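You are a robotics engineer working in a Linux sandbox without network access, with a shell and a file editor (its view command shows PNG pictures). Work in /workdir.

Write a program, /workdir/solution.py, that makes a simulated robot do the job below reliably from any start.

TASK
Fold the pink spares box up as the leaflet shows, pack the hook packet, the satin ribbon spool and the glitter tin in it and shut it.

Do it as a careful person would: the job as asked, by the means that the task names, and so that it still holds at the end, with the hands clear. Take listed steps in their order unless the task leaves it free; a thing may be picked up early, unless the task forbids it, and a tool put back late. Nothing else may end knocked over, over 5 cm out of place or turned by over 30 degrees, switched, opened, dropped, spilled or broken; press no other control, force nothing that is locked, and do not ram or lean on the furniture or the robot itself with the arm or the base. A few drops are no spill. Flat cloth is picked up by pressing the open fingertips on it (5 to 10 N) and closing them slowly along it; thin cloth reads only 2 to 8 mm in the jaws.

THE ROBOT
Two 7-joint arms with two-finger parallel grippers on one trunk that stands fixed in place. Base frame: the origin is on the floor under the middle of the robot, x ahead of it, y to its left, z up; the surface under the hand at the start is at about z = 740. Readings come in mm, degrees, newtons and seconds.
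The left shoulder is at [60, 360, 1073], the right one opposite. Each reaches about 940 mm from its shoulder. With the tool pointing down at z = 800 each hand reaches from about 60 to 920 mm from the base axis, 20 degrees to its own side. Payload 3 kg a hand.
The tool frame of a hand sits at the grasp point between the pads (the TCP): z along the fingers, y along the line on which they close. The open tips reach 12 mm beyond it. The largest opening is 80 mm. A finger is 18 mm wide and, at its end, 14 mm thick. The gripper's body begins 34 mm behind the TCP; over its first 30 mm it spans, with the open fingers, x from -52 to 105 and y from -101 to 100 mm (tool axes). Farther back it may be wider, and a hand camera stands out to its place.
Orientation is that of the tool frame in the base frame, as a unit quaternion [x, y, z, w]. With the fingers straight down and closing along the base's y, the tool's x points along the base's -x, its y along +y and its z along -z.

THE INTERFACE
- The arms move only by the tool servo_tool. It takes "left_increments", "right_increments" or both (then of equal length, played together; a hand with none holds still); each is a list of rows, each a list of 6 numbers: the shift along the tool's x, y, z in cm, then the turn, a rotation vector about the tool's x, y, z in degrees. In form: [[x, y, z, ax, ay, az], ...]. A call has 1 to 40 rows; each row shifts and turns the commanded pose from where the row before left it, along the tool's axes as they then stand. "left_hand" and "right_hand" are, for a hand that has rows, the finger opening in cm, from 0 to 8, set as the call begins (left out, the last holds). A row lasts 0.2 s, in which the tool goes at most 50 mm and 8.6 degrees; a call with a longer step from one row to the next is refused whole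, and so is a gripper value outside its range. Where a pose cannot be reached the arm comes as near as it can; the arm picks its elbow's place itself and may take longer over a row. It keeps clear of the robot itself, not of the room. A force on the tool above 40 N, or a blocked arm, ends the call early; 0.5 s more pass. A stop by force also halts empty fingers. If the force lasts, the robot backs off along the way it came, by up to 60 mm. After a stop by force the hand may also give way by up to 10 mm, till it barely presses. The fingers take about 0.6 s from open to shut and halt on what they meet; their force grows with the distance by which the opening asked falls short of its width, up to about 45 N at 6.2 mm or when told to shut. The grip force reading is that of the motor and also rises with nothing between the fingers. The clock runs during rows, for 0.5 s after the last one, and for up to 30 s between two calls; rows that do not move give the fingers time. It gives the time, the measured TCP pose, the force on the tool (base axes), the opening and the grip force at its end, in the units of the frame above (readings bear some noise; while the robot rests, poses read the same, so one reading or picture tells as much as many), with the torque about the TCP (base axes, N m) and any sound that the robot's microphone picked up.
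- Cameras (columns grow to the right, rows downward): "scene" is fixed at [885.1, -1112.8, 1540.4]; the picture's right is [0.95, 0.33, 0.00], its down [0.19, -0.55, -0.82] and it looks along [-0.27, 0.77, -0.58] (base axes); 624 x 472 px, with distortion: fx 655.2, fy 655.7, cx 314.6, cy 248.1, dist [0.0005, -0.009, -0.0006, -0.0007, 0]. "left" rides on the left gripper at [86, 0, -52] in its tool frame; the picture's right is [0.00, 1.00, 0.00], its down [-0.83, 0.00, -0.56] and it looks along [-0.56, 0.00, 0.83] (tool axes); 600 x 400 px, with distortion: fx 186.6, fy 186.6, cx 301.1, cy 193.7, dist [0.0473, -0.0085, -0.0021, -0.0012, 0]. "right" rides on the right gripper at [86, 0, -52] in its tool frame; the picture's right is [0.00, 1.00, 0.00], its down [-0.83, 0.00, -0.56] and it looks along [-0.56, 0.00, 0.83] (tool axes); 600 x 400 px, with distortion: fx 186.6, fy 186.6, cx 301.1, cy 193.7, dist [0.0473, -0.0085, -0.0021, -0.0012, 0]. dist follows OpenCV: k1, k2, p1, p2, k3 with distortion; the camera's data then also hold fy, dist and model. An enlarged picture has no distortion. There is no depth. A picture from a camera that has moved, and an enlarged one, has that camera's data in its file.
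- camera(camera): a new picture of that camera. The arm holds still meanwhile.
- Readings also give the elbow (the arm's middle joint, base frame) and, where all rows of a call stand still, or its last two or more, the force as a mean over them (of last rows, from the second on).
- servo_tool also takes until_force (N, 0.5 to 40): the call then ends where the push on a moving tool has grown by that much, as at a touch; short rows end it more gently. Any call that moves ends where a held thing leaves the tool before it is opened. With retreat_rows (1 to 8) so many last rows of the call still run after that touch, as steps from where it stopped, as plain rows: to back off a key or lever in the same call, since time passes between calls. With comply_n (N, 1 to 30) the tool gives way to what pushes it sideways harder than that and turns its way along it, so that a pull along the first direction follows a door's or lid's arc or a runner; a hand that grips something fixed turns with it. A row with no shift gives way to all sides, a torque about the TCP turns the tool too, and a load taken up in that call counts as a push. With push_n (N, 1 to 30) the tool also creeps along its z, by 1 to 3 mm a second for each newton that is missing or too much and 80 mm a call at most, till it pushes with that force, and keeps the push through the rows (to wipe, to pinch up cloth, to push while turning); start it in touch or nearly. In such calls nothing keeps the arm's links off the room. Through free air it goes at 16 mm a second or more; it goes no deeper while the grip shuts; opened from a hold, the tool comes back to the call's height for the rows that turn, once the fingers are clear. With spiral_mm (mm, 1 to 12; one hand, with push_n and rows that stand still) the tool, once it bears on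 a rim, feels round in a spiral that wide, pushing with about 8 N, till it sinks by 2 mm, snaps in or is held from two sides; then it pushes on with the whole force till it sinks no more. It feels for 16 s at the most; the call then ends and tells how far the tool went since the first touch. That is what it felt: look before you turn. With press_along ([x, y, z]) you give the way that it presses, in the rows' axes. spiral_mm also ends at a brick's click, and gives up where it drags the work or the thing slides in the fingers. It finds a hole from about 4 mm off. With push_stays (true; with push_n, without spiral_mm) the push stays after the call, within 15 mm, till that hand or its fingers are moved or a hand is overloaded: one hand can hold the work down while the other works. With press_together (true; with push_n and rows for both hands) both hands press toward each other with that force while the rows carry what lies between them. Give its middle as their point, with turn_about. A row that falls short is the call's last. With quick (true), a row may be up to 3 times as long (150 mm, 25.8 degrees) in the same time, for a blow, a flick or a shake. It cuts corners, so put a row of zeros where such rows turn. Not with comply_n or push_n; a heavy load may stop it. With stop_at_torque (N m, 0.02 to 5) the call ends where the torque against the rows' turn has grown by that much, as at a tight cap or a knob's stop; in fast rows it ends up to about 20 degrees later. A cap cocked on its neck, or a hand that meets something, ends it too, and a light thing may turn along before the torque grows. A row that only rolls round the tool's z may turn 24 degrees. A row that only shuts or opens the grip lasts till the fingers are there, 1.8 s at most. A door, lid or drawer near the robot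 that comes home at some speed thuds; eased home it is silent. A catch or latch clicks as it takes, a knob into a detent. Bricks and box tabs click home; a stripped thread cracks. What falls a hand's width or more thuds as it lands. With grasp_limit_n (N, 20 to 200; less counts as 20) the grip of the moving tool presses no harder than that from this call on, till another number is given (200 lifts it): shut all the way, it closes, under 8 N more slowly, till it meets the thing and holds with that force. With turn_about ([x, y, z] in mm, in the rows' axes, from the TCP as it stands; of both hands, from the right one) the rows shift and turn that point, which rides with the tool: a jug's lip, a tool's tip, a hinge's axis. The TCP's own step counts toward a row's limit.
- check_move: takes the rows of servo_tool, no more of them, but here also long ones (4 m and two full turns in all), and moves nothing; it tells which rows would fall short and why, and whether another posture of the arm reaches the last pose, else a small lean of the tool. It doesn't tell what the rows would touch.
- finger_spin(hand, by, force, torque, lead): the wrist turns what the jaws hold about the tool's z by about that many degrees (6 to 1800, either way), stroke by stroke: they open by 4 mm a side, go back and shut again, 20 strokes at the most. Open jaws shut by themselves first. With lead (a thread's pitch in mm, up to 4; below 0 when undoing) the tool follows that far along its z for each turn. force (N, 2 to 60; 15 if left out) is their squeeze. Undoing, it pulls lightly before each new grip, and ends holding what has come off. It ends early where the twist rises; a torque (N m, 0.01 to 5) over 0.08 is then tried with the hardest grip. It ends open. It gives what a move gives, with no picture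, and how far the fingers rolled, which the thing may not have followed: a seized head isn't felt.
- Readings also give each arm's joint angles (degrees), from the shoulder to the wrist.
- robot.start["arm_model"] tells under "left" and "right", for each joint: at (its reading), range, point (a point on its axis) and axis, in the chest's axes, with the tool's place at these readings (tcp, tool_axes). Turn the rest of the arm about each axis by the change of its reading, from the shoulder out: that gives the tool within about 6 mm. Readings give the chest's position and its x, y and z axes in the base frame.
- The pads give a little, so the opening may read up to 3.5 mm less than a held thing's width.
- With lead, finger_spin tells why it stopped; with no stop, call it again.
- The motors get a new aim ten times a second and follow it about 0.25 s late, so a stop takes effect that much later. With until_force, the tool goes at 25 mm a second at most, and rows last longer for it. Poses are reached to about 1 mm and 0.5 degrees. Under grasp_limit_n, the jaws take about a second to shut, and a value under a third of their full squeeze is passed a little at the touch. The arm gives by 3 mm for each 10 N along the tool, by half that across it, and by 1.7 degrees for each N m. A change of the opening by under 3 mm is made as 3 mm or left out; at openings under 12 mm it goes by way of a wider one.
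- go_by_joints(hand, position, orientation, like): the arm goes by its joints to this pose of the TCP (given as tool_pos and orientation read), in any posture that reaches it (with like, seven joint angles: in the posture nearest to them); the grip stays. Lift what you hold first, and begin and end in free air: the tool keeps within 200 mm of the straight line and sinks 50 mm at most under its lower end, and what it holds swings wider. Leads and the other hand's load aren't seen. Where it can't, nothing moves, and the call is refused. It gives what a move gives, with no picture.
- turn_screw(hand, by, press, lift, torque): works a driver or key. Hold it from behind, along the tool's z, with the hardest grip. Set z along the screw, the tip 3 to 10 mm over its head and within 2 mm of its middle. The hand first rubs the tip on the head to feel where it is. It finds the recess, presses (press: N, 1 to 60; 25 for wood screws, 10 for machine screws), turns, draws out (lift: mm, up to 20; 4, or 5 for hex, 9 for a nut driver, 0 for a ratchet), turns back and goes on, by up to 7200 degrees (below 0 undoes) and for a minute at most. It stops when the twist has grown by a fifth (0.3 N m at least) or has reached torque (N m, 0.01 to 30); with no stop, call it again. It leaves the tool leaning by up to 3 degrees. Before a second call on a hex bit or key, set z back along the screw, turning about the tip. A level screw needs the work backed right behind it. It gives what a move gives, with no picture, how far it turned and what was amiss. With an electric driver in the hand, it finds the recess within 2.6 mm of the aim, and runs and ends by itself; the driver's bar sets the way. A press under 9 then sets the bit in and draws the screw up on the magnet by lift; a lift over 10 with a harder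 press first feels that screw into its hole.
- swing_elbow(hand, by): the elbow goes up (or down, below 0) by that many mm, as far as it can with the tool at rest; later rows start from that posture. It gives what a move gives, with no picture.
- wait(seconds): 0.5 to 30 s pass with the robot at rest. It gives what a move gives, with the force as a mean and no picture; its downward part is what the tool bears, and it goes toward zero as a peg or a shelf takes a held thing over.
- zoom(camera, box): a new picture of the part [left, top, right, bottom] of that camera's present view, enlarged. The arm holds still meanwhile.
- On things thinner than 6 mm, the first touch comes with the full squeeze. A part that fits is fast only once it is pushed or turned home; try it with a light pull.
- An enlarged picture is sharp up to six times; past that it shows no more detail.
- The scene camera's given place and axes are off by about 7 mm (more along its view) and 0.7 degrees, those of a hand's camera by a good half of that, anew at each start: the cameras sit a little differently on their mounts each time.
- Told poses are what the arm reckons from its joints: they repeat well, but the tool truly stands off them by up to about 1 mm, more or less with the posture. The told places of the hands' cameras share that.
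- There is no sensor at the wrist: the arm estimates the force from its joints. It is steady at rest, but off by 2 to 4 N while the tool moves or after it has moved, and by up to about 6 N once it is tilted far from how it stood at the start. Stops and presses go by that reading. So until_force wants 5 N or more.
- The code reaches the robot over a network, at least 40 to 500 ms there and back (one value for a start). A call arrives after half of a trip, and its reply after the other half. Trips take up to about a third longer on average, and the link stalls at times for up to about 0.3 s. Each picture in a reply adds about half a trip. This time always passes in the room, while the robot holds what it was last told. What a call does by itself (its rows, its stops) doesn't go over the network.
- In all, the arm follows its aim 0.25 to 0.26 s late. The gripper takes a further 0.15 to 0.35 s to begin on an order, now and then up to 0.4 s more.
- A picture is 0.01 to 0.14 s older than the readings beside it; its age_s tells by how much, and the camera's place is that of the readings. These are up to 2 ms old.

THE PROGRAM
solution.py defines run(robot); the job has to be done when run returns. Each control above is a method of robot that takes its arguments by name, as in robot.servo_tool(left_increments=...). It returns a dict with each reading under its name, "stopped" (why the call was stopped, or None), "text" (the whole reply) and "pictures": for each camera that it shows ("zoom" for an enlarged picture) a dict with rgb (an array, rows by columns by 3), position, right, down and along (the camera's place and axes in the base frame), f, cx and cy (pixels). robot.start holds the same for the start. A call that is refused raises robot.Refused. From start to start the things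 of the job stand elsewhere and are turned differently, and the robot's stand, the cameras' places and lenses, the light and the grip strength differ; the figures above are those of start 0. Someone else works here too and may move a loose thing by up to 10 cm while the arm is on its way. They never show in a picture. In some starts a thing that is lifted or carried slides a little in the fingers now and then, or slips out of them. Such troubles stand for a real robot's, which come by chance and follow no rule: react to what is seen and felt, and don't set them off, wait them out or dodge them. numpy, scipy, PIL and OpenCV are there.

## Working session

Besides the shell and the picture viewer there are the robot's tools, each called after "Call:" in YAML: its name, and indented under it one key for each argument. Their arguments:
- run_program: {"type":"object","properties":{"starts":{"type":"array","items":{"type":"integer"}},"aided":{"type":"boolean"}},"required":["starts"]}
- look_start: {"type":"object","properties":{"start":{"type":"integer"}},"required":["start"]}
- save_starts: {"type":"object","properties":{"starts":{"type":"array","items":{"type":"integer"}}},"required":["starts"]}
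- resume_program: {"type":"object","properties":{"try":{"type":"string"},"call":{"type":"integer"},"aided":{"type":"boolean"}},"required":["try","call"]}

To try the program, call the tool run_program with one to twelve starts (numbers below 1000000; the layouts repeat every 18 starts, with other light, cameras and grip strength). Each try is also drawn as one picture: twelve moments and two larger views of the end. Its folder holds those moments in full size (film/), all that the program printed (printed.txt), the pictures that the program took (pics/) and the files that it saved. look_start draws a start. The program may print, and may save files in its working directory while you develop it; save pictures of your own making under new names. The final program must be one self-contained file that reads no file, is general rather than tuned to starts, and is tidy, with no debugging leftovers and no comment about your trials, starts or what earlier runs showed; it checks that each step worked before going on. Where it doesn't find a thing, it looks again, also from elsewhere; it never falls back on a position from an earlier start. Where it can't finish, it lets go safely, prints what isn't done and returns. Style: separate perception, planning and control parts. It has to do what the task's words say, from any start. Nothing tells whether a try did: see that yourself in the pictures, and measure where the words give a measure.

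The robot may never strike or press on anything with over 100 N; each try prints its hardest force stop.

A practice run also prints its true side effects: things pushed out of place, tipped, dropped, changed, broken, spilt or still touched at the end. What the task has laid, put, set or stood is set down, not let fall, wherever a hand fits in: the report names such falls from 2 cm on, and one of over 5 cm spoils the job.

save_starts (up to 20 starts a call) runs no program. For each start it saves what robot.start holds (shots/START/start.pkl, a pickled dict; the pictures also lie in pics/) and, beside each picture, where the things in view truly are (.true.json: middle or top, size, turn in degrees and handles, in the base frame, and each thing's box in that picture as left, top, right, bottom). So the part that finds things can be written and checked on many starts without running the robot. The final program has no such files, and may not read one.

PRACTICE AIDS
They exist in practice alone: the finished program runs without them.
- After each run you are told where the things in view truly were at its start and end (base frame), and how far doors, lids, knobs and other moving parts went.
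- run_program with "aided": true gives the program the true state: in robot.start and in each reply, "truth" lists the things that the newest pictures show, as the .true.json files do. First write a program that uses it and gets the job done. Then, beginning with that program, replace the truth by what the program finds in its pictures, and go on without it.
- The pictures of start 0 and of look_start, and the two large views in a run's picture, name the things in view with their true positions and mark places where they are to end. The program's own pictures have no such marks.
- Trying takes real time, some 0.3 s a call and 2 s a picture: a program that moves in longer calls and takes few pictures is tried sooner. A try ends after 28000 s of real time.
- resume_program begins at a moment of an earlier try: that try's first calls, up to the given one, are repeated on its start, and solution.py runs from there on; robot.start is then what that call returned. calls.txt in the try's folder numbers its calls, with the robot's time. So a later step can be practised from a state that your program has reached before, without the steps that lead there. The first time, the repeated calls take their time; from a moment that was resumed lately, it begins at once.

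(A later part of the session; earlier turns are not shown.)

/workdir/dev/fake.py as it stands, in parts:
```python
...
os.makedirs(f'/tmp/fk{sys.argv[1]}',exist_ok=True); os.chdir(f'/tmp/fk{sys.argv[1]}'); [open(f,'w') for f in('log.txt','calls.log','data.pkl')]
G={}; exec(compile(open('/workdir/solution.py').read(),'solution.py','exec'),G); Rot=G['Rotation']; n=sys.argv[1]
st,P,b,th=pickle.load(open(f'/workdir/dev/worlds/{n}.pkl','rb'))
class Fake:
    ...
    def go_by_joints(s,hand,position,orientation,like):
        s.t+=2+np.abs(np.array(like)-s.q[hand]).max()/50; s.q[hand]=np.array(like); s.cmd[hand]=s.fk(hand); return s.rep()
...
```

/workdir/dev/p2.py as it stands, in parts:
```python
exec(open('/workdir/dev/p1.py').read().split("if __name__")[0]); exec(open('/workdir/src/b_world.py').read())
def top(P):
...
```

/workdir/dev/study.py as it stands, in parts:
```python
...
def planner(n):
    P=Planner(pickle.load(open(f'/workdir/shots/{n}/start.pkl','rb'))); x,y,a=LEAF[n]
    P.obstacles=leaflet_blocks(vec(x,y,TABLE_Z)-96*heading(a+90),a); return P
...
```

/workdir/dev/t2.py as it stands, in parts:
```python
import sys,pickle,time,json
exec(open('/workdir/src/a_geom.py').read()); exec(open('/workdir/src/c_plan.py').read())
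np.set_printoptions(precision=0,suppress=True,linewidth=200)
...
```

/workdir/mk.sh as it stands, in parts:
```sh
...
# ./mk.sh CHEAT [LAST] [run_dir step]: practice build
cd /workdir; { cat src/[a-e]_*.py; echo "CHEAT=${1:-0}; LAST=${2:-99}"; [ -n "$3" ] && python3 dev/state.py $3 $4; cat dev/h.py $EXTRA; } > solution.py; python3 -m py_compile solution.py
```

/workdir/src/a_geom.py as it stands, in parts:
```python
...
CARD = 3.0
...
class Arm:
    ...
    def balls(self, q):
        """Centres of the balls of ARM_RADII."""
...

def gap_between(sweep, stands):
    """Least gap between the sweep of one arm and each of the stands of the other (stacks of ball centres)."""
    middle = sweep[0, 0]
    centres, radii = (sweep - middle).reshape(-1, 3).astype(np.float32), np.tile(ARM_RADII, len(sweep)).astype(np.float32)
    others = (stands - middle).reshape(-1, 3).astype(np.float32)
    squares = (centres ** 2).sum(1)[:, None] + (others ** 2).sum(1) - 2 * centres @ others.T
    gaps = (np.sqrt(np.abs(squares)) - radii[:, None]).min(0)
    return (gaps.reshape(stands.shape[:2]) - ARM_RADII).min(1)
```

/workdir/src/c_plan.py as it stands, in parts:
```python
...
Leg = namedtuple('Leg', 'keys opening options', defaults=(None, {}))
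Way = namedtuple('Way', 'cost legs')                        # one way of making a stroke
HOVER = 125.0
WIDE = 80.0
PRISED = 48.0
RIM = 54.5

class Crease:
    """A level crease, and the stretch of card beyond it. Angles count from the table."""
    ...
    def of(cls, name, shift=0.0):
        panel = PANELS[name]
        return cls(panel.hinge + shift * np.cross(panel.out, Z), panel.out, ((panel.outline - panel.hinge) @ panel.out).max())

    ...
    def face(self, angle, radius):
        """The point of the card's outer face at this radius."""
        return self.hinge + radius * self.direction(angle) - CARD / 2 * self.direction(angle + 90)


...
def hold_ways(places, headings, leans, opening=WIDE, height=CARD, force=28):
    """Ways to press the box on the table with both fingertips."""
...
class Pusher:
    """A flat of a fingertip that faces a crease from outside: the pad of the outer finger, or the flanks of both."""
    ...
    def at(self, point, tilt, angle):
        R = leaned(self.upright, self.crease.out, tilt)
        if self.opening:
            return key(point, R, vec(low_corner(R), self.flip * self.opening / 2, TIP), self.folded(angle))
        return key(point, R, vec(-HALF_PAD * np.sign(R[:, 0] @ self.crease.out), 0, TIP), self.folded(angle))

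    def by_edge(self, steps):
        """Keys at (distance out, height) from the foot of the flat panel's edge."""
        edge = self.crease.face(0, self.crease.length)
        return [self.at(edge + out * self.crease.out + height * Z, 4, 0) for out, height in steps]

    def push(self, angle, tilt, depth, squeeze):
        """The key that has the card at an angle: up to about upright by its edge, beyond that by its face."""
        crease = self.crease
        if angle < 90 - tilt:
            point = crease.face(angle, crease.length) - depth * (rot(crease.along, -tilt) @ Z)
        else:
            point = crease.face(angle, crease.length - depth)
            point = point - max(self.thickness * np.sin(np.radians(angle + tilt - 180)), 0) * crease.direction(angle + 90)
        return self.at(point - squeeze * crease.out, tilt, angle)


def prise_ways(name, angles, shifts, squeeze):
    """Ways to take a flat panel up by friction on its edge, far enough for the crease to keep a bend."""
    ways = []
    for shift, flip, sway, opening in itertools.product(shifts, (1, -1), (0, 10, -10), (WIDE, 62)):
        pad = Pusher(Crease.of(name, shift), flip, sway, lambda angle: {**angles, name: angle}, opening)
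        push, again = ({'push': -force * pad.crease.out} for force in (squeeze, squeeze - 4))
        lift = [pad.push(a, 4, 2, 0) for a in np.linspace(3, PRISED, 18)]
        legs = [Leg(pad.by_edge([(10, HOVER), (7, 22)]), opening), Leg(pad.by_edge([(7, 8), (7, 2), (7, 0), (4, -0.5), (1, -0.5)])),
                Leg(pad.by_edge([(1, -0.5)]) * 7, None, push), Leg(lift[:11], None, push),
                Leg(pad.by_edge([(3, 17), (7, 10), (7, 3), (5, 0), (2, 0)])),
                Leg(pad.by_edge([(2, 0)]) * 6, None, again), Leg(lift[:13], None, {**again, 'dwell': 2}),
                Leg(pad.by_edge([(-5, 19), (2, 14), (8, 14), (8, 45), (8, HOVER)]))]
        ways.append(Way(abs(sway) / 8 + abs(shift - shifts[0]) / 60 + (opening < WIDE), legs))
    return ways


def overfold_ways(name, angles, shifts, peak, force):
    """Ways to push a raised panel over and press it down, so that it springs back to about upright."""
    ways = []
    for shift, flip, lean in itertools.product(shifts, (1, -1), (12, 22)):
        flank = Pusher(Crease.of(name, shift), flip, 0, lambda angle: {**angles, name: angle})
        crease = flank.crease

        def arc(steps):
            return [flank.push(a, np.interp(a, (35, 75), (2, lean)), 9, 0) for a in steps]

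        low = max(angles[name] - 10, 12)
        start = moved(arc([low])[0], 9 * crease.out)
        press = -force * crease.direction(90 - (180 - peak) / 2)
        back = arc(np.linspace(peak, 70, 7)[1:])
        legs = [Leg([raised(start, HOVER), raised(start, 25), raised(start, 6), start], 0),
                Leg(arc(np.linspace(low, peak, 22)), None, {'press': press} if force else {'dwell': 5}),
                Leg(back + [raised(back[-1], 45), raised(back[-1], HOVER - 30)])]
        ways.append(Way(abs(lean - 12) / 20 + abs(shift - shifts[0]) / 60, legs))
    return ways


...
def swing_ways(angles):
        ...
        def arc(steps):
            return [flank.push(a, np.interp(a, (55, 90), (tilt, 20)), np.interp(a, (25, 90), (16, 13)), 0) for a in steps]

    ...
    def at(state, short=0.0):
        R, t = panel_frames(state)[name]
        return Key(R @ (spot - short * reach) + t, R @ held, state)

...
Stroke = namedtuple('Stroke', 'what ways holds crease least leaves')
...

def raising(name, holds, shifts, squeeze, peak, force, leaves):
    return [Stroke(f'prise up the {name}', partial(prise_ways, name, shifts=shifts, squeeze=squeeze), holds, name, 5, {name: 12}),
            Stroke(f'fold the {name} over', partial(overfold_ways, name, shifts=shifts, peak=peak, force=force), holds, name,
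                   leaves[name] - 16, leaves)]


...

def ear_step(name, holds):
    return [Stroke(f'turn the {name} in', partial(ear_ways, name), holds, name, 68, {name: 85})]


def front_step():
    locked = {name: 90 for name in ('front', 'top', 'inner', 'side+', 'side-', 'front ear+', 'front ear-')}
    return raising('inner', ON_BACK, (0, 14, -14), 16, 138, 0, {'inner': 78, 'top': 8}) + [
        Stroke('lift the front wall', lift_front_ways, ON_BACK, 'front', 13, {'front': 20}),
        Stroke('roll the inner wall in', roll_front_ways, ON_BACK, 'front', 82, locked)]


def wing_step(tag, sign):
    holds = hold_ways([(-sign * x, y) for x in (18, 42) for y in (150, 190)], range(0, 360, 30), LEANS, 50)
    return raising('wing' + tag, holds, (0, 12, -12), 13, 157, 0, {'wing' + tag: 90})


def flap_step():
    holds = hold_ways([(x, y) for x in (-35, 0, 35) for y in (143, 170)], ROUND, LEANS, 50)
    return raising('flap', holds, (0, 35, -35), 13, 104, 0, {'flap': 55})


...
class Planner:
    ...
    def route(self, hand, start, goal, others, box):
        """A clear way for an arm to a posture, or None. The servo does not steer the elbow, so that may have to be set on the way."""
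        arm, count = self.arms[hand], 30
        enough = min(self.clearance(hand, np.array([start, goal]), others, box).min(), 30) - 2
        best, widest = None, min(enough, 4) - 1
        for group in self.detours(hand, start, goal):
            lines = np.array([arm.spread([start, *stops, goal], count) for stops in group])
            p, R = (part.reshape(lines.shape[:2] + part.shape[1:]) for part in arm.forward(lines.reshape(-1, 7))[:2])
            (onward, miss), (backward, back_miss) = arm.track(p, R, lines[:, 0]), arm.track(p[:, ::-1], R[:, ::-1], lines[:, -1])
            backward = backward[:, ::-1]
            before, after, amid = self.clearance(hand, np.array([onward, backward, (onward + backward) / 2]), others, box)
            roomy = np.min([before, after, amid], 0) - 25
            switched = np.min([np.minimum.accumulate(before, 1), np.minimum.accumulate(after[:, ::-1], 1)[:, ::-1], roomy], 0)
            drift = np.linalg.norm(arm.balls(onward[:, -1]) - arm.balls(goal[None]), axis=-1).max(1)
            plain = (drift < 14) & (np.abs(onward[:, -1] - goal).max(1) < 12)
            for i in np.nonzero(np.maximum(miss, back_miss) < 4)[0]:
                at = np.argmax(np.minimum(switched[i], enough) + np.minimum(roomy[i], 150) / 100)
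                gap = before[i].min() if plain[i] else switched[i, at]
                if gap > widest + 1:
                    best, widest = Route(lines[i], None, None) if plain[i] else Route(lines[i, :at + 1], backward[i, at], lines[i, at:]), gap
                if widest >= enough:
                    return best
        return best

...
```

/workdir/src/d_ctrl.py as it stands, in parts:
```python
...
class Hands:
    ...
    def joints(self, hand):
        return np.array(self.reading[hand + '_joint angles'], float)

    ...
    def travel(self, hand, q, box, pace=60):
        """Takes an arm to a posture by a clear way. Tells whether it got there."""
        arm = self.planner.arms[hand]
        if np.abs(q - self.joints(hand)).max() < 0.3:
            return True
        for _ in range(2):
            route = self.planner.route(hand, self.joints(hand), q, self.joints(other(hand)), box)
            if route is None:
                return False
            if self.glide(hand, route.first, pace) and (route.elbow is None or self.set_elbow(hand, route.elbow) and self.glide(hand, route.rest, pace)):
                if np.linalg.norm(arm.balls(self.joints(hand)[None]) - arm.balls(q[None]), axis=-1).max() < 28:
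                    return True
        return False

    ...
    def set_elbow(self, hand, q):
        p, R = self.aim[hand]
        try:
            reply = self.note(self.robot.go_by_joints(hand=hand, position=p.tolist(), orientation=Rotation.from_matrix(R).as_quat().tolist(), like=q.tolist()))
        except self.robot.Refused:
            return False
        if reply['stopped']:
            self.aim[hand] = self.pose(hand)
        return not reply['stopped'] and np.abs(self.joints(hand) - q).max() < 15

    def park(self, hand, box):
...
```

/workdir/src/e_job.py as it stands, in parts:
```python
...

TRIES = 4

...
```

```bash
cd /workdir && cat > dev/ed.py <<'EOF'
def sub(path,old,new):
    s=open(path).read(); assert s.count(old)==1,(path,s.count(old),old[:70]); open(path,'w').write(s.replace(old,new))
def between(path,a,b,new):
    s=open(path).read(); i=s.index(a); j=s.index(b,i); open(path,'w').write(s[:i]+new+s[j:])
g,see,w,c,d,e,h=['/workdir/'+p for p in('src/a_geom.py','src/b_see.py','src/b_world.py','src/c_plan.py','src/d_ctrl.py','src/e_job.py','dev/h.py')]
EOF
cd dev && python3 - <<'EOF'
from ed import *
between(c,'    def by_edge(self, steps):','    def push(self','''    def by_edge(self, tilt, steps):
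        """Keys at (distance out, height) from the foot of the flat panel's edge."""
        edge = self.crease.face(0, self.crease.length)
        return [self.at(edge + out * self.crease.out + height * Z, tilt, 0) for out, height in steps]

''')
sub(c,'def push(self, angle, tilt, depth, squeeze):','def push(self, angle, tilt, depth):')
sub(c,'return self.at(point - squeeze * crease.out, tilt, angle)','return self.at(point, tilt, angle)')
sub(c,'(2, lean)), 9, 0)','(2, lean)), 9)')
sub(c,'(16, 13)), 0)','(16, 13)))')
sub(c,'PRISED = 48.0\n','')
between(c,'def prise_ways(','def overfold_ways','''def prise_ways(name, angles, shifts, squeeze, peak):
    """Ways to take a flat panel up by friction on its edge, and again with a lower bite, so that the crease keeps a bend."""
    ways = []
    for shift, flip, sway, opening in itertools.product(shifts, (1, -1), (0, 10, -10), (WIDE, 62)):
        pad = Pusher(Crease.of(name, shift), flip, sway, lambda angle: {**angles, name: angle}, opening)
        tilt = np.degrees((CARD + 1.1) / opening)       # just enough for the inner finger to clear the card
        by_edge = partial(pad.by_edge, tilt)
        push, again = ({'push': -force * pad.crease.out} for force in (squeeze, squeeze - 4))
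        first, second = ([pad.push(a, tilt, 1.5) for a in np.linspace(0, top, rows + 1)[1:]] for top, rows in ((peak, 6), (peak + 3, 9)))
        legs = [Leg(by_edge([(10, HOVER), (7, 22)]), opening), Leg(by_edge([(7, 8), (7, 2), (7, 0), (4, -0.5), (1, -0.5)])),
                Leg(by_edge([(1, -0.5)]) * 7, None, push), Leg(first, None, push),
                Leg(by_edge([(3, 17), (7, 10), (7, 3), (5, 0), (2, -0.3)])),
                Leg(by_edge([(2, -0.3)]) * 6, None, again), Leg(second, None, {**again, 'dwell': 2}),
                Leg(by_edge([(-5, 19), (2, 14), (8, 14), (8, 45), (8, HOVER)]))]
        ways.append(Way(abs(sway) / 8 + abs(shift - shifts[0]) / 60 + 2 * (opening < WIDE), legs))
    return ways


''')
between(c,'def raising(','def ear_step','''def raising(name, holds, shifts, prise, overfold, leaves):
    """Prises a panel up (with a force, to an angle) and folds it over (to an angle, then with a force)."""
    return [Stroke(f'prise up the {name}', lambda angles: prise_ways(name, angles, shifts, *prise), holds, name, 5, {name: 14}),
            Stroke(f'fold the {name} over', lambda angles: overfold_ways(name, angles, shifts, *overfold), holds, name, leaves[name] - 16, leaves)]


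def side_step(tag, sign):
    holds = hold_ways([(-sign * x, 0) for x in (15, 35, 52)], (60, 90, 120, 240, 270, 300), (0, 12, -12, 24, -24, 36, -36), 56)
    leaves = {'side' + tag: 87, 'front ear' + tag: -29, 'back ear' + tag: -29}
    return raising('side' + tag, holds, (0, 22, -22, 42, -42), (11, 32), (140, 26), leaves)


''')
sub(c,"(0, 14, -14), 16, 138, 0, {","(0, 14, -14), (15, 42), (138, 0), {")
sub(c,"(0, 12, -12), 13, 157, 0, {","(0, 12, -12), (12, 35), (157, 0), {")
sub(c,"(0, 35, -35), 13, 104, 0, {","(0, 35, -35), (13, 35), (104, 0), {")
sub(c,"np.minimum(roomy[i], 150) / 100)","np.minimum(roomy[i], 60) / 60 + np.minimum(np.abs(backward[i, :, 1]), 20) / 4)")
sub(d,"""        return not reply['stopped'] and np.abs(self.joints(hand) - q).max() < 15
""","""        return not reply['stopped'] and self.planner.arms[hand].apart(self.joints(hand), q) < 28
""")
sub(d,"np.linalg.norm(arm.balls(self.joints(hand)[None]) - arm.balls(q[None]), axis=-1).max() < 28","arm.apart(self.joints(hand), q) < 28")
sub(c,"""            drift = np.linalg.norm(arm.balls(onward[:, -1]) - arm.balls(goal[None]), axis=-1).max(1)
            plain = (drift < 14) & (np.abs(onward[:, -1] - goal).max(1) < 12)
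""","""            plain = [arm.apart(q, goal) < 14 and np.abs(q - goal).max() < 12 for q in onward[:, -1]]
""")
sub(g,'''

def gap_between''','''
    def apart(self, q, other):
        """How far any part of the arm is from where it would be in another posture."""
        return np.linalg.norm(np.subtract(*self.balls(np.array([q, other]))), axis=1).max()


def gap_between''')
sub(e,'TRIES = 4','TRIES = 5')
EOF
cd ..
export OMP_NUM_THREADS=1 OPENBLAS_NUM_THREADS=1; ./mk.sh 1 && timeout 500 python3 dev/fake.py 3 2>&1 | grep -E "NO WAY|DONE|UNFIN|CRASH|Error|MOVE|FAILED"
```

```text
(no output)
```

Call:
run_program:
  starts: [5,6,8,9]
  aided: true

```text
start 5: the program ran to its end; ended at 756 s after 379 calls; force stops 3, the hardest at 40 N; side effects: none; picture: runs/061_start5/film.png
truly, at the start (base frame, mm): pink spares box middle [528.0, 190.0, 741.0], turned 77.0 degrees; hook packet middle [822.0, 362.0, 749.0], turned 4.0 degrees; pink spares box inside top [527.0, 191.0, 743.0], turned 77.0 degrees; satin ribbon spool middle [581.0, 377.0, 749.0], turned 13.0 degrees; glitter tin middle [690.0, 328.0, 749.0], turned -58.0 degrees; pink spares box left front ear middle [594.0, 61.0, 741.0], turned to -0.0 degrees (shut 90.0, open 0.0); pink spares box left side middle [504.0, 81.0, 741.0], turned to -0.0 degrees (shut 90.0, open 0.0); box leaflet middle [590.0, 534.0, 873.0], turned 0.0 degrees; pink spares box front wall middle [618.0, 170.0, 741.0], turned to -0.0 degrees (shut 90.0, open 0.0); pink spares box wall top middle [646.0, 164.0, 741.0], turned to -0.0 degrees (shut 90.0, open 0.0); pink spares box inner wall middle [674.0, 158.0, 741.0], turned to -0.0 degrees (shut 90.0, open 0.0); pink spares box left back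 ear middle [414.0, 101.0, 741.0], turned to 0.0 degrees (shut 90.0, open 0.0); pink spares box right lid wing middle [372.0, 328.0, 741.0], turned to 0.0 degrees (shut 90.0, open 0.0); pink spares box right back ear middle [463.0, 320.0, 741.0], turned to 0.0 degrees (shut 90.0, open 0.0); pink spares box back wall middle [438.0, 210.0, 741.0], turned to -0.0 degrees (shut 90.0, open 0.0); pink spares box left lid wing middle [328.0, 131.0, 741.0], turned to 0.0 degrees (shut 90.0, open 0.0)
truly, at the end (base frame, mm): pink spares box middle [517.0, 182.0, 742.0], turned 77.0 degrees; hook packet middle [822.0, 362.0, 749.0], turned 4.0 degrees; pink spares box inside top [515.0, 183.0, 743.0], turned 77.0 degrees; satin ribbon spool middle [581.0, 377.0, 749.0], turned 13.0 degrees; glitter tin middle [724.0, 279.0, 749.0], turned -62.0 degrees; pink spares box right back ear middle [455.0, 302.0, 766.0], turned to -31.5 degrees (shut 90.0, open 0.0); pink spares box back wall middle [427.0, 203.0, 742.0], turned to -0.0 degrees (shut 90.0, open 0.0); pink spares box right side middle [537.0, 267.0, 767.0], turned to 87.9 degrees (shut 90.0, open 0.0); pink spares box lid middle [342.0, 223.0, 742.0], turned to -0.0 degrees (shut 90.0, open 0.0); pink spares box right lid wing middle [362.0, 322.0, 742.0], turned to 0.5 degrees (shut 90.0, open 0.0); pink spares box left back ear middle [408.0, 104.0, 766.0], turned to -28.7 degrees (shut 90.0, open 0.0); pink spares box left side middle [497.0, 97.0, 767.0], turned to 87.8 degrees (shut 90.0, open 0.0); pink spares box lid flap middle [262.0, 241.0, 741.0], turned to -0.0 degrees (shut 90.0, open 0.0); pink spares box right front ear middle [601.0, 224.0, 768.0], turned to 71.3 degrees (shut 90.0, open 0.0); pink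 spares box left lid wing middle [317.0, 125.0, 742.0], turned to 0.3 degrees (shut 90.0, open 0.0); pink spares box left front ear middle [575.0, 107.0, 768.0], turned to 69.0 degrees (shut 90.0, open 0.0)
truly, parts that move: pink spares box left front ear turns from 90 (shut) to 0 (open) degrees: -0 at the start, -56.9 to 147.6 on the way, 69 at the end; pink spares box left side turns from 90 (shut) to 0 (open) degrees: -0 at the start, -0 to 156.2 on the way, 87.8 at the end; pink spares box front wall turns from 90 (shut) to 0 (open) degrees: -0 at the start, -0.1 to 7.8 on the way, 0 at the end; pink spares box wall top turns from 90 (shut) to 0 (open) degrees: -0 at the start, -0 to 39.8 on the way, 18.8 at the end; pink spares box inner wall turns from 90 (shut) to 0 (open) degrees: -0 at the start, -0 to 14.9 on the way, 0.5 at the end; pink spares box left back ear turns from 90 (shut) to 0 (open) degrees: 0 at the start, -57.3 to 0.1 on the way, -28.7 at the end; pink spares box right lid wing turns from 90 (shut) to 0 (open) degrees: 0 at the start, 0 to 0.5 on the way, 0.5 at the end; pink spares box right back ear turns from 90 (shut) to 0 (open) degrees: 0 at the start, -63.2 to 0 on the way, -31.5 at the end
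unfinished could not prise up the inner

start 6: the program ran to its end; ended at 743 s after 394 calls; force stops 5, the hardest at 40 N; side effects: none; picture: runs/061_start6/film.png
truly, at the start (base frame, mm): pink spares box middle [585.0, -196.0, 741.0], turned 70.0 degrees; hook packet middle [818.0, -153.0, 749.0], turned -144.0 degrees; pink spares box inside top [583.0, -195.0, 743.0], turned 70.0 degrees; satin ribbon spool middle [575.0, 57.0, 749.0], turned -163.0 degrees; glitter tin middle [711.0, -16.0, 749.0], turned 64.0 degrees; pink spares box left side middle [546.0, -301.0, 741.0], turned to -0.0 degrees (shut 90.0, open 0.0); pink spares box left front ear middle [633.0, -333.0, 741.0], turned to -0.0 degrees (shut 90.0, open 0.0); orange reel cap middle [700.0, -439.0, 749.0], turned 45.0 degrees; pink spares box left back ear middle [460.0, -269.0, 741.0], turned to 0.0 degrees (shut 90.0, open 0.0); teal bobbin middle [742.0, -396.0, 746.0], turned 45.0 degrees; pink spares box right lid wing middle [449.0, -38.0, 741.0], turned to 0.0 degrees (shut 90.0, open 0.0); pink spares box front wall middle [672.0, -228.0, 741.0], turned to -0.0 degrees (shut 90.0, open 0.0); pink spares box right back ear middle [538.0, -59.0, 741.0], turned to 0.0 degrees (shut 90.0, open 0.0); pink spares box left lid wing middle [379.0, -227.0, 741.0], turned to 0.0 degrees (shut 90.0, open 0.0); pink spares box wall top middle [699.0, -238.0, 741.0], turned to -0.0 degrees (shut 90.0, open 0.0); pink spares box back wall middle [499.0, -164.0, 741.0], turned to -0.0 degrees (shut 90.0, open 0.0)
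truly, at the end (base frame, mm): pink spares box middle [595.0, -172.0, 742.0], turned 62.0 degrees; hook packet middle [818.0, -153.0, 749.0], turned -144.0 degrees; pink spares box inside top [594.0, -171.0, 743.0], turned 62.0 degrees; satin ribbon spool middle [575.0, 57.0, 749.0], turned -163.0 degrees; glitter tin middle [711.0, -16.0, 749.0], turned 64.0 degrees; pink spares box inner wall middle [726.0, -241.0, 752.0], turned to 0.6 degrees (shut 90.0, open 0.0); pink spares box left front ear middle [626.0, -255.0, 769.0], turned to 84.0 degrees (shut 90.0, open 0.0); pink spares box wall top middle [702.0, -228.0, 743.0], turned to 18.8 degrees (shut 90.0, open 0.0); pink spares box front wall middle [677.0, -215.0, 742.0], turned to 0.0 degrees (shut 90.0, open 0.0); pink spares box right front ear middle [681.0, -151.0, 769.0], turned to 84.4 degrees (shut 90.0, open 0.0); reel holder middle [792.0, -325.0, 783.0], turned -45.0 degrees; pink spares box left side middle [554.0, -249.0, 767.0], turned to 86.9 degrees (shut 90.0, open 0.0); pink spares box right side middle [636.0, -94.0, 767.0], turned to 86.8 degrees (shut 90.0, open 0.0); teal thread reel middle [865.0, -271.0, 765.0], turned 45.0 degrees; teal bobbin middle [742.0, -396.0, 746.0], turned 45.0 degrees; orange reel cap middle [700.0, -439.0, 749.0], turned 45.0 degrees
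truly, parts that move: pink spares box left side turns from 90 (shut) to 0 (open) degrees: -0 at the start, -0 to 156.2 on the way, 86.9 at the end; pink spares box left front ear turns from 90 (shut) to 0 (open) degrees: -0 at the start, -56.5 to 146.6 on the way, 84 at the end; pink spares box left back ear turns from 90 (shut) to 0 (open) degrees: 0 at the start, -57.6 to 0.1 on the way, -28.8 at the end; pink spares box right lid wing turns from 90 (shut) to 0 (open) degrees: 0 at the start, 0 to 0.5 on the way, 0.5 at the end; pink spares box front wall turns from 90 (shut) to 0 (open) degrees: -0 at the start, -0.1 to 14.3 on the way, 0 at the end; pink spares box right back ear turns from 90 (shut) to 0 (open) degrees: 0 at the start, -56.6 to 0.1 on the way, -28.3 at the end; pink spares box left lid wing turns from 90 (shut) to 0 (open) degrees: 0 at the start, 0 to 0.3 on the way, 0.3 at the end; pink spares box wall top turns from 90 (shut) to 0 (open) degrees: -0 at the start, -0 to 40.4 on the way, 18.8 at the end
unfinished could not prise up the inner

start 8: the program ran to its end; ended at 698 s after 349 calls; force stops 1, the hardest at 40 N; side effects: none; picture: runs/061_start8/film.png
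truly, at the start (base frame, mm): pink spares box middle [607.0, -263.0, 741.0], turned 60.0 degrees; hook packet middle [849.0, -236.0, 749.0], turned -31.0 degrees; pink spares box inside top [605.0, -263.0, 743.0], turned 60.0 degrees; satin ribbon spool middle [697.0, -89.0, 749.0], turned 65.0 degrees; glitter tin middle [767.0, -152.0, 749.0], turned -45.0 degrees; pink spares box left back ear middle [471.0, -313.0, 741.0], turned to 0.0 degrees (shut 90.0, open 0.0); pink spares box left lid wing middle [398.0, -258.0, 741.0], turned to 0.0 degrees (shut 90.0, open 0.0); pink spares box left side middle [550.0, -360.0, 741.0], turned to -0.0 degrees (shut 90.0, open 0.0); pink spares box back wall middle [527.0, -217.0, 741.0], turned to -0.0 degrees (shut 90.0, open 0.0); pink spares box lid middle [452.0, -173.0, 741.0], turned to -0.0 degrees (shut 90.0, open 0.0); pink spares box left front ear middle [630.0, -407.0, 741.0], turned to -0.0 degrees (shut 90.0, open 0.0); pink spares box lid flap middle [381.0, -131.0, 741.0], turned to 0.0 degrees (shut 90.0, open 0.0); pink spares box front wall middle [686.0, -310.0, 741.0], turned to -0.0 degrees (shut 90.0, open 0.0); pink spares box right back ear middle [584.0, -120.0, 741.0], turned to 0.0 degrees (shut 90.0, open 0.0); pink spares box right lid wing middle [501.0, -84.0, 741.0], turned to 0.0 degrees (shut 90.0, open 0.0); pink spares box wall top middle [711.0, -325.0, 741.0], turned to -0.0 degrees (shut 90.0, open 0.0)
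truly, at the end (base frame, mm): pink spares box middle [611.0, -246.0, 741.0], turned 59.0 degrees; hook packet middle [849.0, -236.0, 749.0], turned -31.0 degrees; pink spares box inside top [609.0, -245.0, 743.0], turned 59.0 degrees; satin ribbon spool middle [697.0, -89.0, 749.0], turned 65.0 degrees; glitter tin middle [767.0, -152.0, 749.0], turned -45.0 degrees; pink spares box left back ear middle [483.0, -289.0, 766.0], turned to -29.1 degrees (shut 90.0, open 0.0); pink spares box left side middle [566.0, -322.0, 767.0], turned to 86.7 degrees (shut 90.0, open 0.0); pink spares box left lid wing middle [403.0, -240.0, 742.0], turned to 0.3 degrees (shut 90.0, open 0.0); pink spares box back wall middle [531.0, -199.0, 742.0], turned to 0.0 degrees (shut 90.0, open 0.0); pink spares box left front ear middle [638.0, -330.0, 769.0], turned to 83.9 degrees (shut 90.0, open 0.0); pink spares box lid middle [457.0, -154.0, 742.0], turned to -0.0 degrees (shut 90.0, open 0.0); pink spares box lid flap middle [386.0, -112.0, 742.0], turned to 0.2 degrees (shut 90.0, open 0.0); pink spares box right back ear middle [586.0, -114.0, 766.0], turned to -26.7 degrees (shut 90.0, open 0.0); pink spares box right side middle [656.0, -170.0, 767.0], turned to 86.5 degrees (shut 90.0, open 0.0); pink spares box right front ear middle [697.0, -229.0, 769.0], turned to 85.0 degrees (shut 90.0, open 0.0); pink spares box front wall middle [689.0, -292.0, 748.0], turned to 15.6 degrees (shut 90.0, open 0.0)
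truly, parts that move: pink spares box left back ear turns from 90 (shut) to 0 (open) degrees: 0 at the start, -58.1 to 0.1 on the way, -29.1 at the end; pink spares box left lid wing turns from 90 (shut) to 0 (open) degrees: 0 at the start, 0 to 0.4 on the way, 0.3 at the end; pink spares box left side turns from 90 (shut) to 0 (open) degrees: -0 at the start, -0 to 156.3 on the way, 86.7 at the end; pink spares box back wall turns from 90 (shut) to 0 (open) degrees: -0 at the start, -2.8 to 0.2 on the way, 0 at the end; pink spares box lid turns from 90 (shut) to 0 (open) degrees: -0 at the start, -0.1 to 2 on the way, -0 at the end; pink spares box left front ear turns from 90 (shut) to 0 (open) degrees: -0 at the start, -56.5 to 146.1 on the way, 83.9 at the end; pink spares box lid flap turns from 90 (shut) to 0 (open) degrees: 0 at the start, 0 to 0.2 on the way, 0.2 at the end; pink spares box front wall turns from 90 (shut) to 0 (open) degrees: -0 at the start, -0.1 to 34.9 on the way, 15.6 at the end
unfinished could not fold the inner over

start 9: the program ran to its end; ended at 630 s after 324 calls; force stops 0; side effects: none; picture: runs/061_start9/film.png
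truly, at the start (base frame, mm): pink spares box middle [591.0, -152.0, 741.0], turned 17.0 degrees; hook packet middle [757.0, -5.0, 749.0], turned -58.0 degrees; pink spares box inside top [590.0, -151.0, 743.0], turned 17.0 degrees; satin ribbon spool middle [854.0, -123.0, 749.0], turned 97.0 degrees; glitter tin middle [707.0, 52.0, 749.0], turned 39.0 degrees; pink spares box left front ear middle [511.0, -274.0, 741.0], turned to -0.0 degrees (shut 90.0, open 0.0); pink spares box left side middle [484.0, -186.0, 741.0], turned to -0.0 degrees (shut 90.0, open 0.0); pink spares box wall top middle [627.0, -268.0, 741.0], turned to -0.0 degrees (shut 90.0, open 0.0); pink spares box inner wall middle [635.0, -295.0, 741.0], turned to -0.0 degrees (shut 90.0, open 0.0); pink spares box front wall middle [618.0, -241.0, 741.0], turned to -0.0 degrees (shut 90.0, open 0.0); pink spares box left back ear middle [457.0, -98.0, 741.0], turned to 0.0 degrees (shut 90.0, open 0.0); pink spares box right front ear middle [725.0, -207.0, 741.0], turned to -0.0 degrees (shut 90.0, open 0.0); pink spares box back wall middle [563.0, -64.0, 741.0], turned to -0.0 degrees (shut 90.0, open 0.0); pink spares box right side middle [698.0, -119.0, 741.0], turned to -0.0 degrees (shut 90.0, open 0.0); pink spares box lid flap middle [513.0, 97.0, 741.0], turned to -0.0 degrees (shut 90.0, open 0.0); pink spares box right lid wing middle [633.0, 52.0, 741.0], turned to 0.0 degrees (shut 90.0, open 0.0)
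truly, at the end (base frame, mm): pink spares box middle [573.0, -146.0, 741.0], turned 16.0 degrees; hook packet middle [757.0, -5.0, 749.0], turned -58.0 degrees; pink spares box inside top [572.0, -144.0, 743.0], turned 16.0 degrees; satin ribbon spool middle [854.0, -123.0, 749.0], turned 97.0 degrees; glitter tin middle [707.0, 52.0, 749.0], turned 39.0 degrees; pink spares box left front ear middle [533.0, -231.0, 770.0], turned to 75.3 degrees (shut 90.0, open 0.0); pink spares box left side middle [486.0, -171.0, 767.0], turned to 82.5 degrees (shut 90.0, open 0.0); pink spares box inner wall middle [613.0, -286.0, 762.0], turned to 4.9 degrees (shut 90.0, open 0.0); pink spares box wall top middle [606.0, -261.0, 749.0], turned to 15.8 degrees (shut 90.0, open 0.0); pink spares box front wall middle [598.0, -234.0, 745.0], turned to 7.1 degrees (shut 90.0, open 0.0); pink spares box left back ear middle [449.0, -90.0, 765.0], turned to -28.7 degrees (shut 90.0, open 0.0); pink spares box right front ear middle [647.0, -192.0, 769.0], turned to 85.1 degrees (shut 90.0, open 0.0); pink spares box lid flap middle [500.0, 106.0, 742.0], turned to 0.1 degrees (shut 90.0, open 0.0); pink spares box right side middle [657.0, -121.0, 767.0], turned to 86.5 degrees (shut 90.0, open 0.0); pink spares box back wall middle [547.0, -57.0, 742.0], turned to 0.0 degrees (shut 90.0, open 0.0)
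truly, parts that move: pink spares box left front ear turns from 90 (shut) to 0 (open) degrees: -0 at the start, -56.1 to 146.7 on the way, 75.3 at the end; pink spares box left side turns from 90 (shut) to 0 (open) degrees: -0 at the start, -0 to 156.1 on the way, 82.5 at the end; pink spares box wall top turns from 90 (shut) to 0 (open) degrees: -0 at the start, -0 to 36.5 on the way, 15.8 at the end; pink spares box inner wall turns from 90 (shut) to 0 (open) degrees: -0 at the start, -0 to 16.7 on the way, 4.9 at the end; pink spares box front wall turns from 90 (shut) to 0 (open) degrees: -0 at the start, -0.1 to 20.3 on the way, 7.1 at the end; pink spares box left back ear turns from 90 (shut) to 0 (open) degrees: 0 at the start, -57.8 to 0.1 on the way, -28.7 at the end; pink spares box right front ear turns from 90 (shut) to 0 (open) degrees: -0 at the start, -62.1 to 147.4 on the way, 85.1 at the end; pink spares box back wall turns from 90 (shut) to 0 (open) degrees: -0 at the start, -2.6 to 2.3 on the way, 0 at the end
unfinished could not prise up the inner
```

```bash
cd /workdir; for s in 5 6 8 9; do cp runs/061_start$s/world.pkl dev/worlds/$s.pkl; echo "== $s"; grep -E "!|NO WAY|REFUSED|MOVE|FAILED|see lr" runs/061_start$s/log.txt | sed 's/see lr moved//; s/stopped in row/row/' | awk '{printf "%s; ", substr($0,1,100)}' | cut -c1-1300; echo; awk '/PRISE UP THE INNER/{f++} f==1&&/ se . (6|7|9) /&&/\[-?[0-9]+ -?[0-9]+ [0-9][0-9]\]/&&/-1[0-9][0-9] /{print}' runs/061_start$s/calls.log | sed 's/be[+-]=[-0-9]* //g; s/fe[+-]=[-0-9]* //g; s/s[+-]=[-0-9]* *//g' | cut -c1-140; done; export OMP_NUM_THREADS=1 OPENBLAS_NUM_THREADS=1; timeout 400 python3 dev/fake.py 3 2>&1 | tail -5 | cut -c1-200
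```

```text
== 5
#63 130s    1 off 2.5 fit 0.02 s+ 17/20; #85 175s    2 off 1.8 fit 0.02 s- 20/19; #95 198s    1 off 1.4 fit 0.02 s- 92/88 fe- -28/-29 be- -28/-29; #113 239s    0 off 1.8 fit 0.03 s+ 100/88 fe+ -27/-27 be+ -31/-32; #134 286s    2 off 3.5 fit 0.02 fe+ 100/85; #147 317s    2 off 3.0 fit 0.01 fe- 87/86; #174 365s    3 off 2.8 fit 0.02 inner 9/1 top -0/8; #176 372s ! r right hand out of reach, appro:row 6 (row 6: the arm would meet the other arm; short b; #176 372s   NO WAY right [-9 320] [57 47 2 82 -2 51 -17] [8 -30 0 146 0 64 -17] [10 -30 -2 146 -1 64; #176 372s   NO WAY right [-9 320] [57 47 2 82 -2 51 -17] [8 -30 0 146 0 64 -17] [10 -30 -2 146 -1 64; #176 372s   NO WAY right [-9 320] [57 47 2 82 -2 51 -17] [8 -30 0 146 0 64 -17] [10 -30 -2 146 -1 64; #176 372s   NO WAY right [-9 320] [57 47 2 82 -2 51 -17] [8 -30 0 146 0 64 -17] [10 -30 -2 146 -1 64; #177 378s ! r right hand out of reach, appro:row 1 (row 1: the arm would meet the other arm; short b; #178 378s ! r right hand out of reach, appro:row 1 (row 1: the arm would meet the other arm; short b; #178 378s   NO WAY right [-9 78] [57 47 2 83 -2 51 -17] [55 24 0 120 8 27 -28] [10 -30 -2 146 -1 64 ; #203 422s    2 off 1.8 fit 0.03 inner 8/1; #207 430s ! r right hand out of reach, appro:row 6 (row 6: the arm would meet the other 

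166 352s se l 7 [-1 -131 16] F [-3 -14 0] w80  | [525 190 76] front=2 
167 354s se l 6 [-1 -120 48] F [-3 -10 5] w80  | [524 190 76] front=4 inner=15 top=18
169 358s se l 6 [0 -130 16] F [-2 -10 -0] w80  | [524 190 76] inner=2 top=7
170 360s se l 9 [0 -118 49] F [-1 -9 1] w80  | [524 190 76] front=7 inner=14 top=20
172 365s se l 7 [0 -131 140] F [-2 1 -0] w80  | [524 190 76] top=8
== 6
#61 115s    2 off 2.0 fit 0.01 s+ 18/17; #86 165s    1 off 0.6 fit 0.01 s- 16/17; #94 184s    1 off 1.8 fit 0.02 s- 95/88 fe- -29/-28 be- -27/-29; #113 221s    1 off 2.9 fit 0.03 s+ 100/88 fe+ -29/-28 be+ -30/-29; #113 221s MOVE [15 -26] -18 4s; #125 248s ! l row 6 (left hand): F at 40 N ; #145 287s    3 off 2.6 fit 0.01 fe+ 88/85; #166 330s    1 off 2.1 fit 0.04 fe- 85/85; #181 355s    5 off 1.9 fit 0.03 inner 3/-1; #204 397s    3 off 2.8 fit 0.02 inner 9/1; #227 436s    2 off 1.0 fit 0.02 inner 4/1; #255 483s    1 off 2.7 fit 0.02 inner 7/1; #280 525s    1 off 1.9 fit 0.03 inner 2/1; #280 525s   NO WAY right [80 140] [29 37 -25 97 21 52 114] [8 -30 0 146 0 64 90] [39 46 4 100 12 32 ; #281 528s   NO WAY right [65 256] [29 38 -25 97 21 52 114] [-17 -30 0 146 0 64 90] [36 32 6 106 11 4; #284 540s   NO WAY right [78 320] [29 38 -25 97 21 52 114] [-17 -30 0 146 0 64 90] [7 -30 1 146 0 64; #284 540s   NO WAY right [78 320] [29 38 -25 97 21 52 114] [-17 -30 0 146 0 64 90] [7 -30 1 146 0 64; #284 540s   NO WAY right [78 320] [29 38 -25 97 21 52 114] [-17 -30 0 146 0 64 90] [7 -30 1 146 0 64; #284 540s   NO WAY right [78 320] [29 38 -25 97 21 52 114] [-17 -30 0 146 0 64 90] [7 -30 1 146 0 64; #284 540s   NO WAY right [78 320] [29 38 -25 97 21 52 114] [-17 -30 0 146 0 64 90] [7 -30 1 146

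173 342s se r 7 [4 -131 17] F [-1 -14 2] w80  | [613 -191 62] 
174 344s se r 6 [4 -122 49] F [-2 -12 3] w80  | [612 -190 62] front=3 inner=15 top=17
176 347s se r 6 [6 -119 18] F [0 -4 6] w80  | [612 -190 62] 
177 350s se r 9 [7 -87 48] F [1 -1 2] w79  | [612 -190 62] 
179 355s se r 7 [6 -125 140] F [1 -0 0] w79  | [612 -190 62] 
183 361s se l 6 [54 109 126] F [-2 -0 -2] w80  | [610 -188 63] 
== 8
#60 119s    1 off 1.8 fit 0.02 s+ 19/19; #86 170s    4 off 1.1 fit 0.01 s- 16/17; #94 189s    1 off 1.7 fit 0.02 s- 92/88 fe- -28/-28 be- -28/-29; #113 229s    2 off 3.3 fit 0.02 s+ 100/88 fe+ -31/-31 be+ -28/-27; #115 236s ! r row 2 (right hand): F at 40 N ; #138 285s    5 off 4.5 fit 0.01 fe+ 85/86; #151 316s    2 off 2.5 fit 0.02 fe- 85/84; #175 358s    3 off 4.5 fit 0.04 inner 14/4 top -0/8; #199 398s    1 off 3.6 fit 0.03 inner 10/5; #208 422s    2 off 3.8 fit 0.03 inner 17/5 top 10/20 front 1/15; #212 430s ! l left hand out of reach, approa:row 6 (row 6: the arm would meet the other arm; short b; #229 462s    5 off 2.7 fit 0.01 inner 32/6 top 7/23; #231 467s ! l left hand out of reach, approa:row 5 (row 5: the arm would meet the other arm; short b; #247 501s    4 off 1.7 fit 0.02 inner 5/6 top 11/24; #270 543s    5 off 1.7 fit 0.02 inner 24/6 top 8/25; #291 584s    5 off 2.4 fit 0.04 inner 10/6 top 8/26; #295 591s ! l left hand out of reach, approa:row 5 (row 5: the arm would meet the other arm; short b; #295 591s MOVE [15 -26] 0 2s; #295 591s   NO WAY left [-6 26] [72 52 -22 80 22 52 103] [8 -30 0 146 0 64 90] [7 -30 1 146 0 64 30]; #295 591s   NO WAY left [-6 26] [72 52 -22 80 22 52 103] [8 -30 0 146 0 64 90] [7 -30 1 146 0 64 30]; #295 591s MOVE [15 -26] 0 2s; #322 643s 

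167 345s se r 7 [-16 -131 16] F [-2 -14 -0] w80  | [604 -260 59] front=2 
168 347s se r 6 [-16 -122 48] F [-3 -11 2] w80  | [603 -260 59] front=3 inner=15 top=18
170 351s se r 6 [-14 -131 17] F [0 -11 0] w80  | [603 -260 59] inner=3 top=6
171 353s se r 9 [-15 -118 49] F [-1 -9 3] w80  | [603 -260 59] front=6 inner=15 top=20
173 358s se r 7 [-14 -132 139] F [-1 -0 -0] w80  | [603 -260 59] inner=4 top=8
== 9
#65 128s    2 off 1.5 fit 0.01 s+ 18/18; #67 136s ! l left hand out of reach, approa:row 6 (row 6: the arm would meet the other arm; short by; #88 175s    3 off 1.3 fit 0.01 s- 11/15; #96 194s    3 off 1.1 fit 0.02 s- 88/88 fe- -28/-28 be- -27/-29; #115 234s    2 off 1.3 fit 0.02 s+ 89/87 fe+ -30/-31 be+ -25/-27; #137 283s    2 off 1.4 fit 0.01 fe+ 85/85; #150 312s    2 off 4.1 fit 0.01 fe- 85/85; #173 355s    3 off 1.3 fit 0.04 inner 13/4 top -0/10; #195 397s    2 off 1.5 fit 0.04 inner 1/5; #215 434s    4 off 2.7 fit 0.02 inner -1/4; #230 463s   FAILED r cost 1 hold [52 104] [-10 0 0]; #232 463s    2 off 2.0 fit 0.02 inner 1/4; #245 489s   FAILED r cost 2 hold [0 104] [-10 0 0]; #247 489s    3 off 2.9 fit 0.02 inner 4/4; #262 519s   FAILED r cost 3 hold [0 104] [10 -0 0]; #264 519s    1 off 0.7 fit 0.03 inner 0/4; #280 552s   FAILED r cost 6 hold [-52 104] [-10 0 0]; #282 552s    2 off 1.3 fit 0.04 inner -0/4; #297 583s   FAILED r cost 6 hold [52 104] [10 -0 0]; #299 583s    3 off 1.3 fit 0.04 inner -1/4; #319 619s    4 off 2.8 fit 0.02 inner 1/5 fe- 85/75; 

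154 323s se l 6 [-3 187 125] F [-1 -1 0] w80  | [586 -150 17] 
165 342s se r 7 [0 -131 15] F [3 -15 0] w80  | [586 -150 17] 
166 344s se r 6 [0 -120 47] F [1 -10 2] w80  | [586 -150 17] inner=15 top=21
168 348s se r 6 [0 -129 15] F [0 -10 3] w80  | [586 -150 17] inner=3 top=8
169 350s se r 9 [0 -116 48] F [0 -7 2] w80  | [586 -150 17] front=6 inner=15 top=23
171 355s se r 7 [-1 -131 138] F [1 1 -0] w80  | [586 -150 17] inner=4 top=10
174 359s se r 9 [-188 -104 347] F [1 1 1] w80  | [587 -150 17] 
175 360s se l 6 [-55 106 127] F [0 0 -1] w80  | [585 -149 17] 
```

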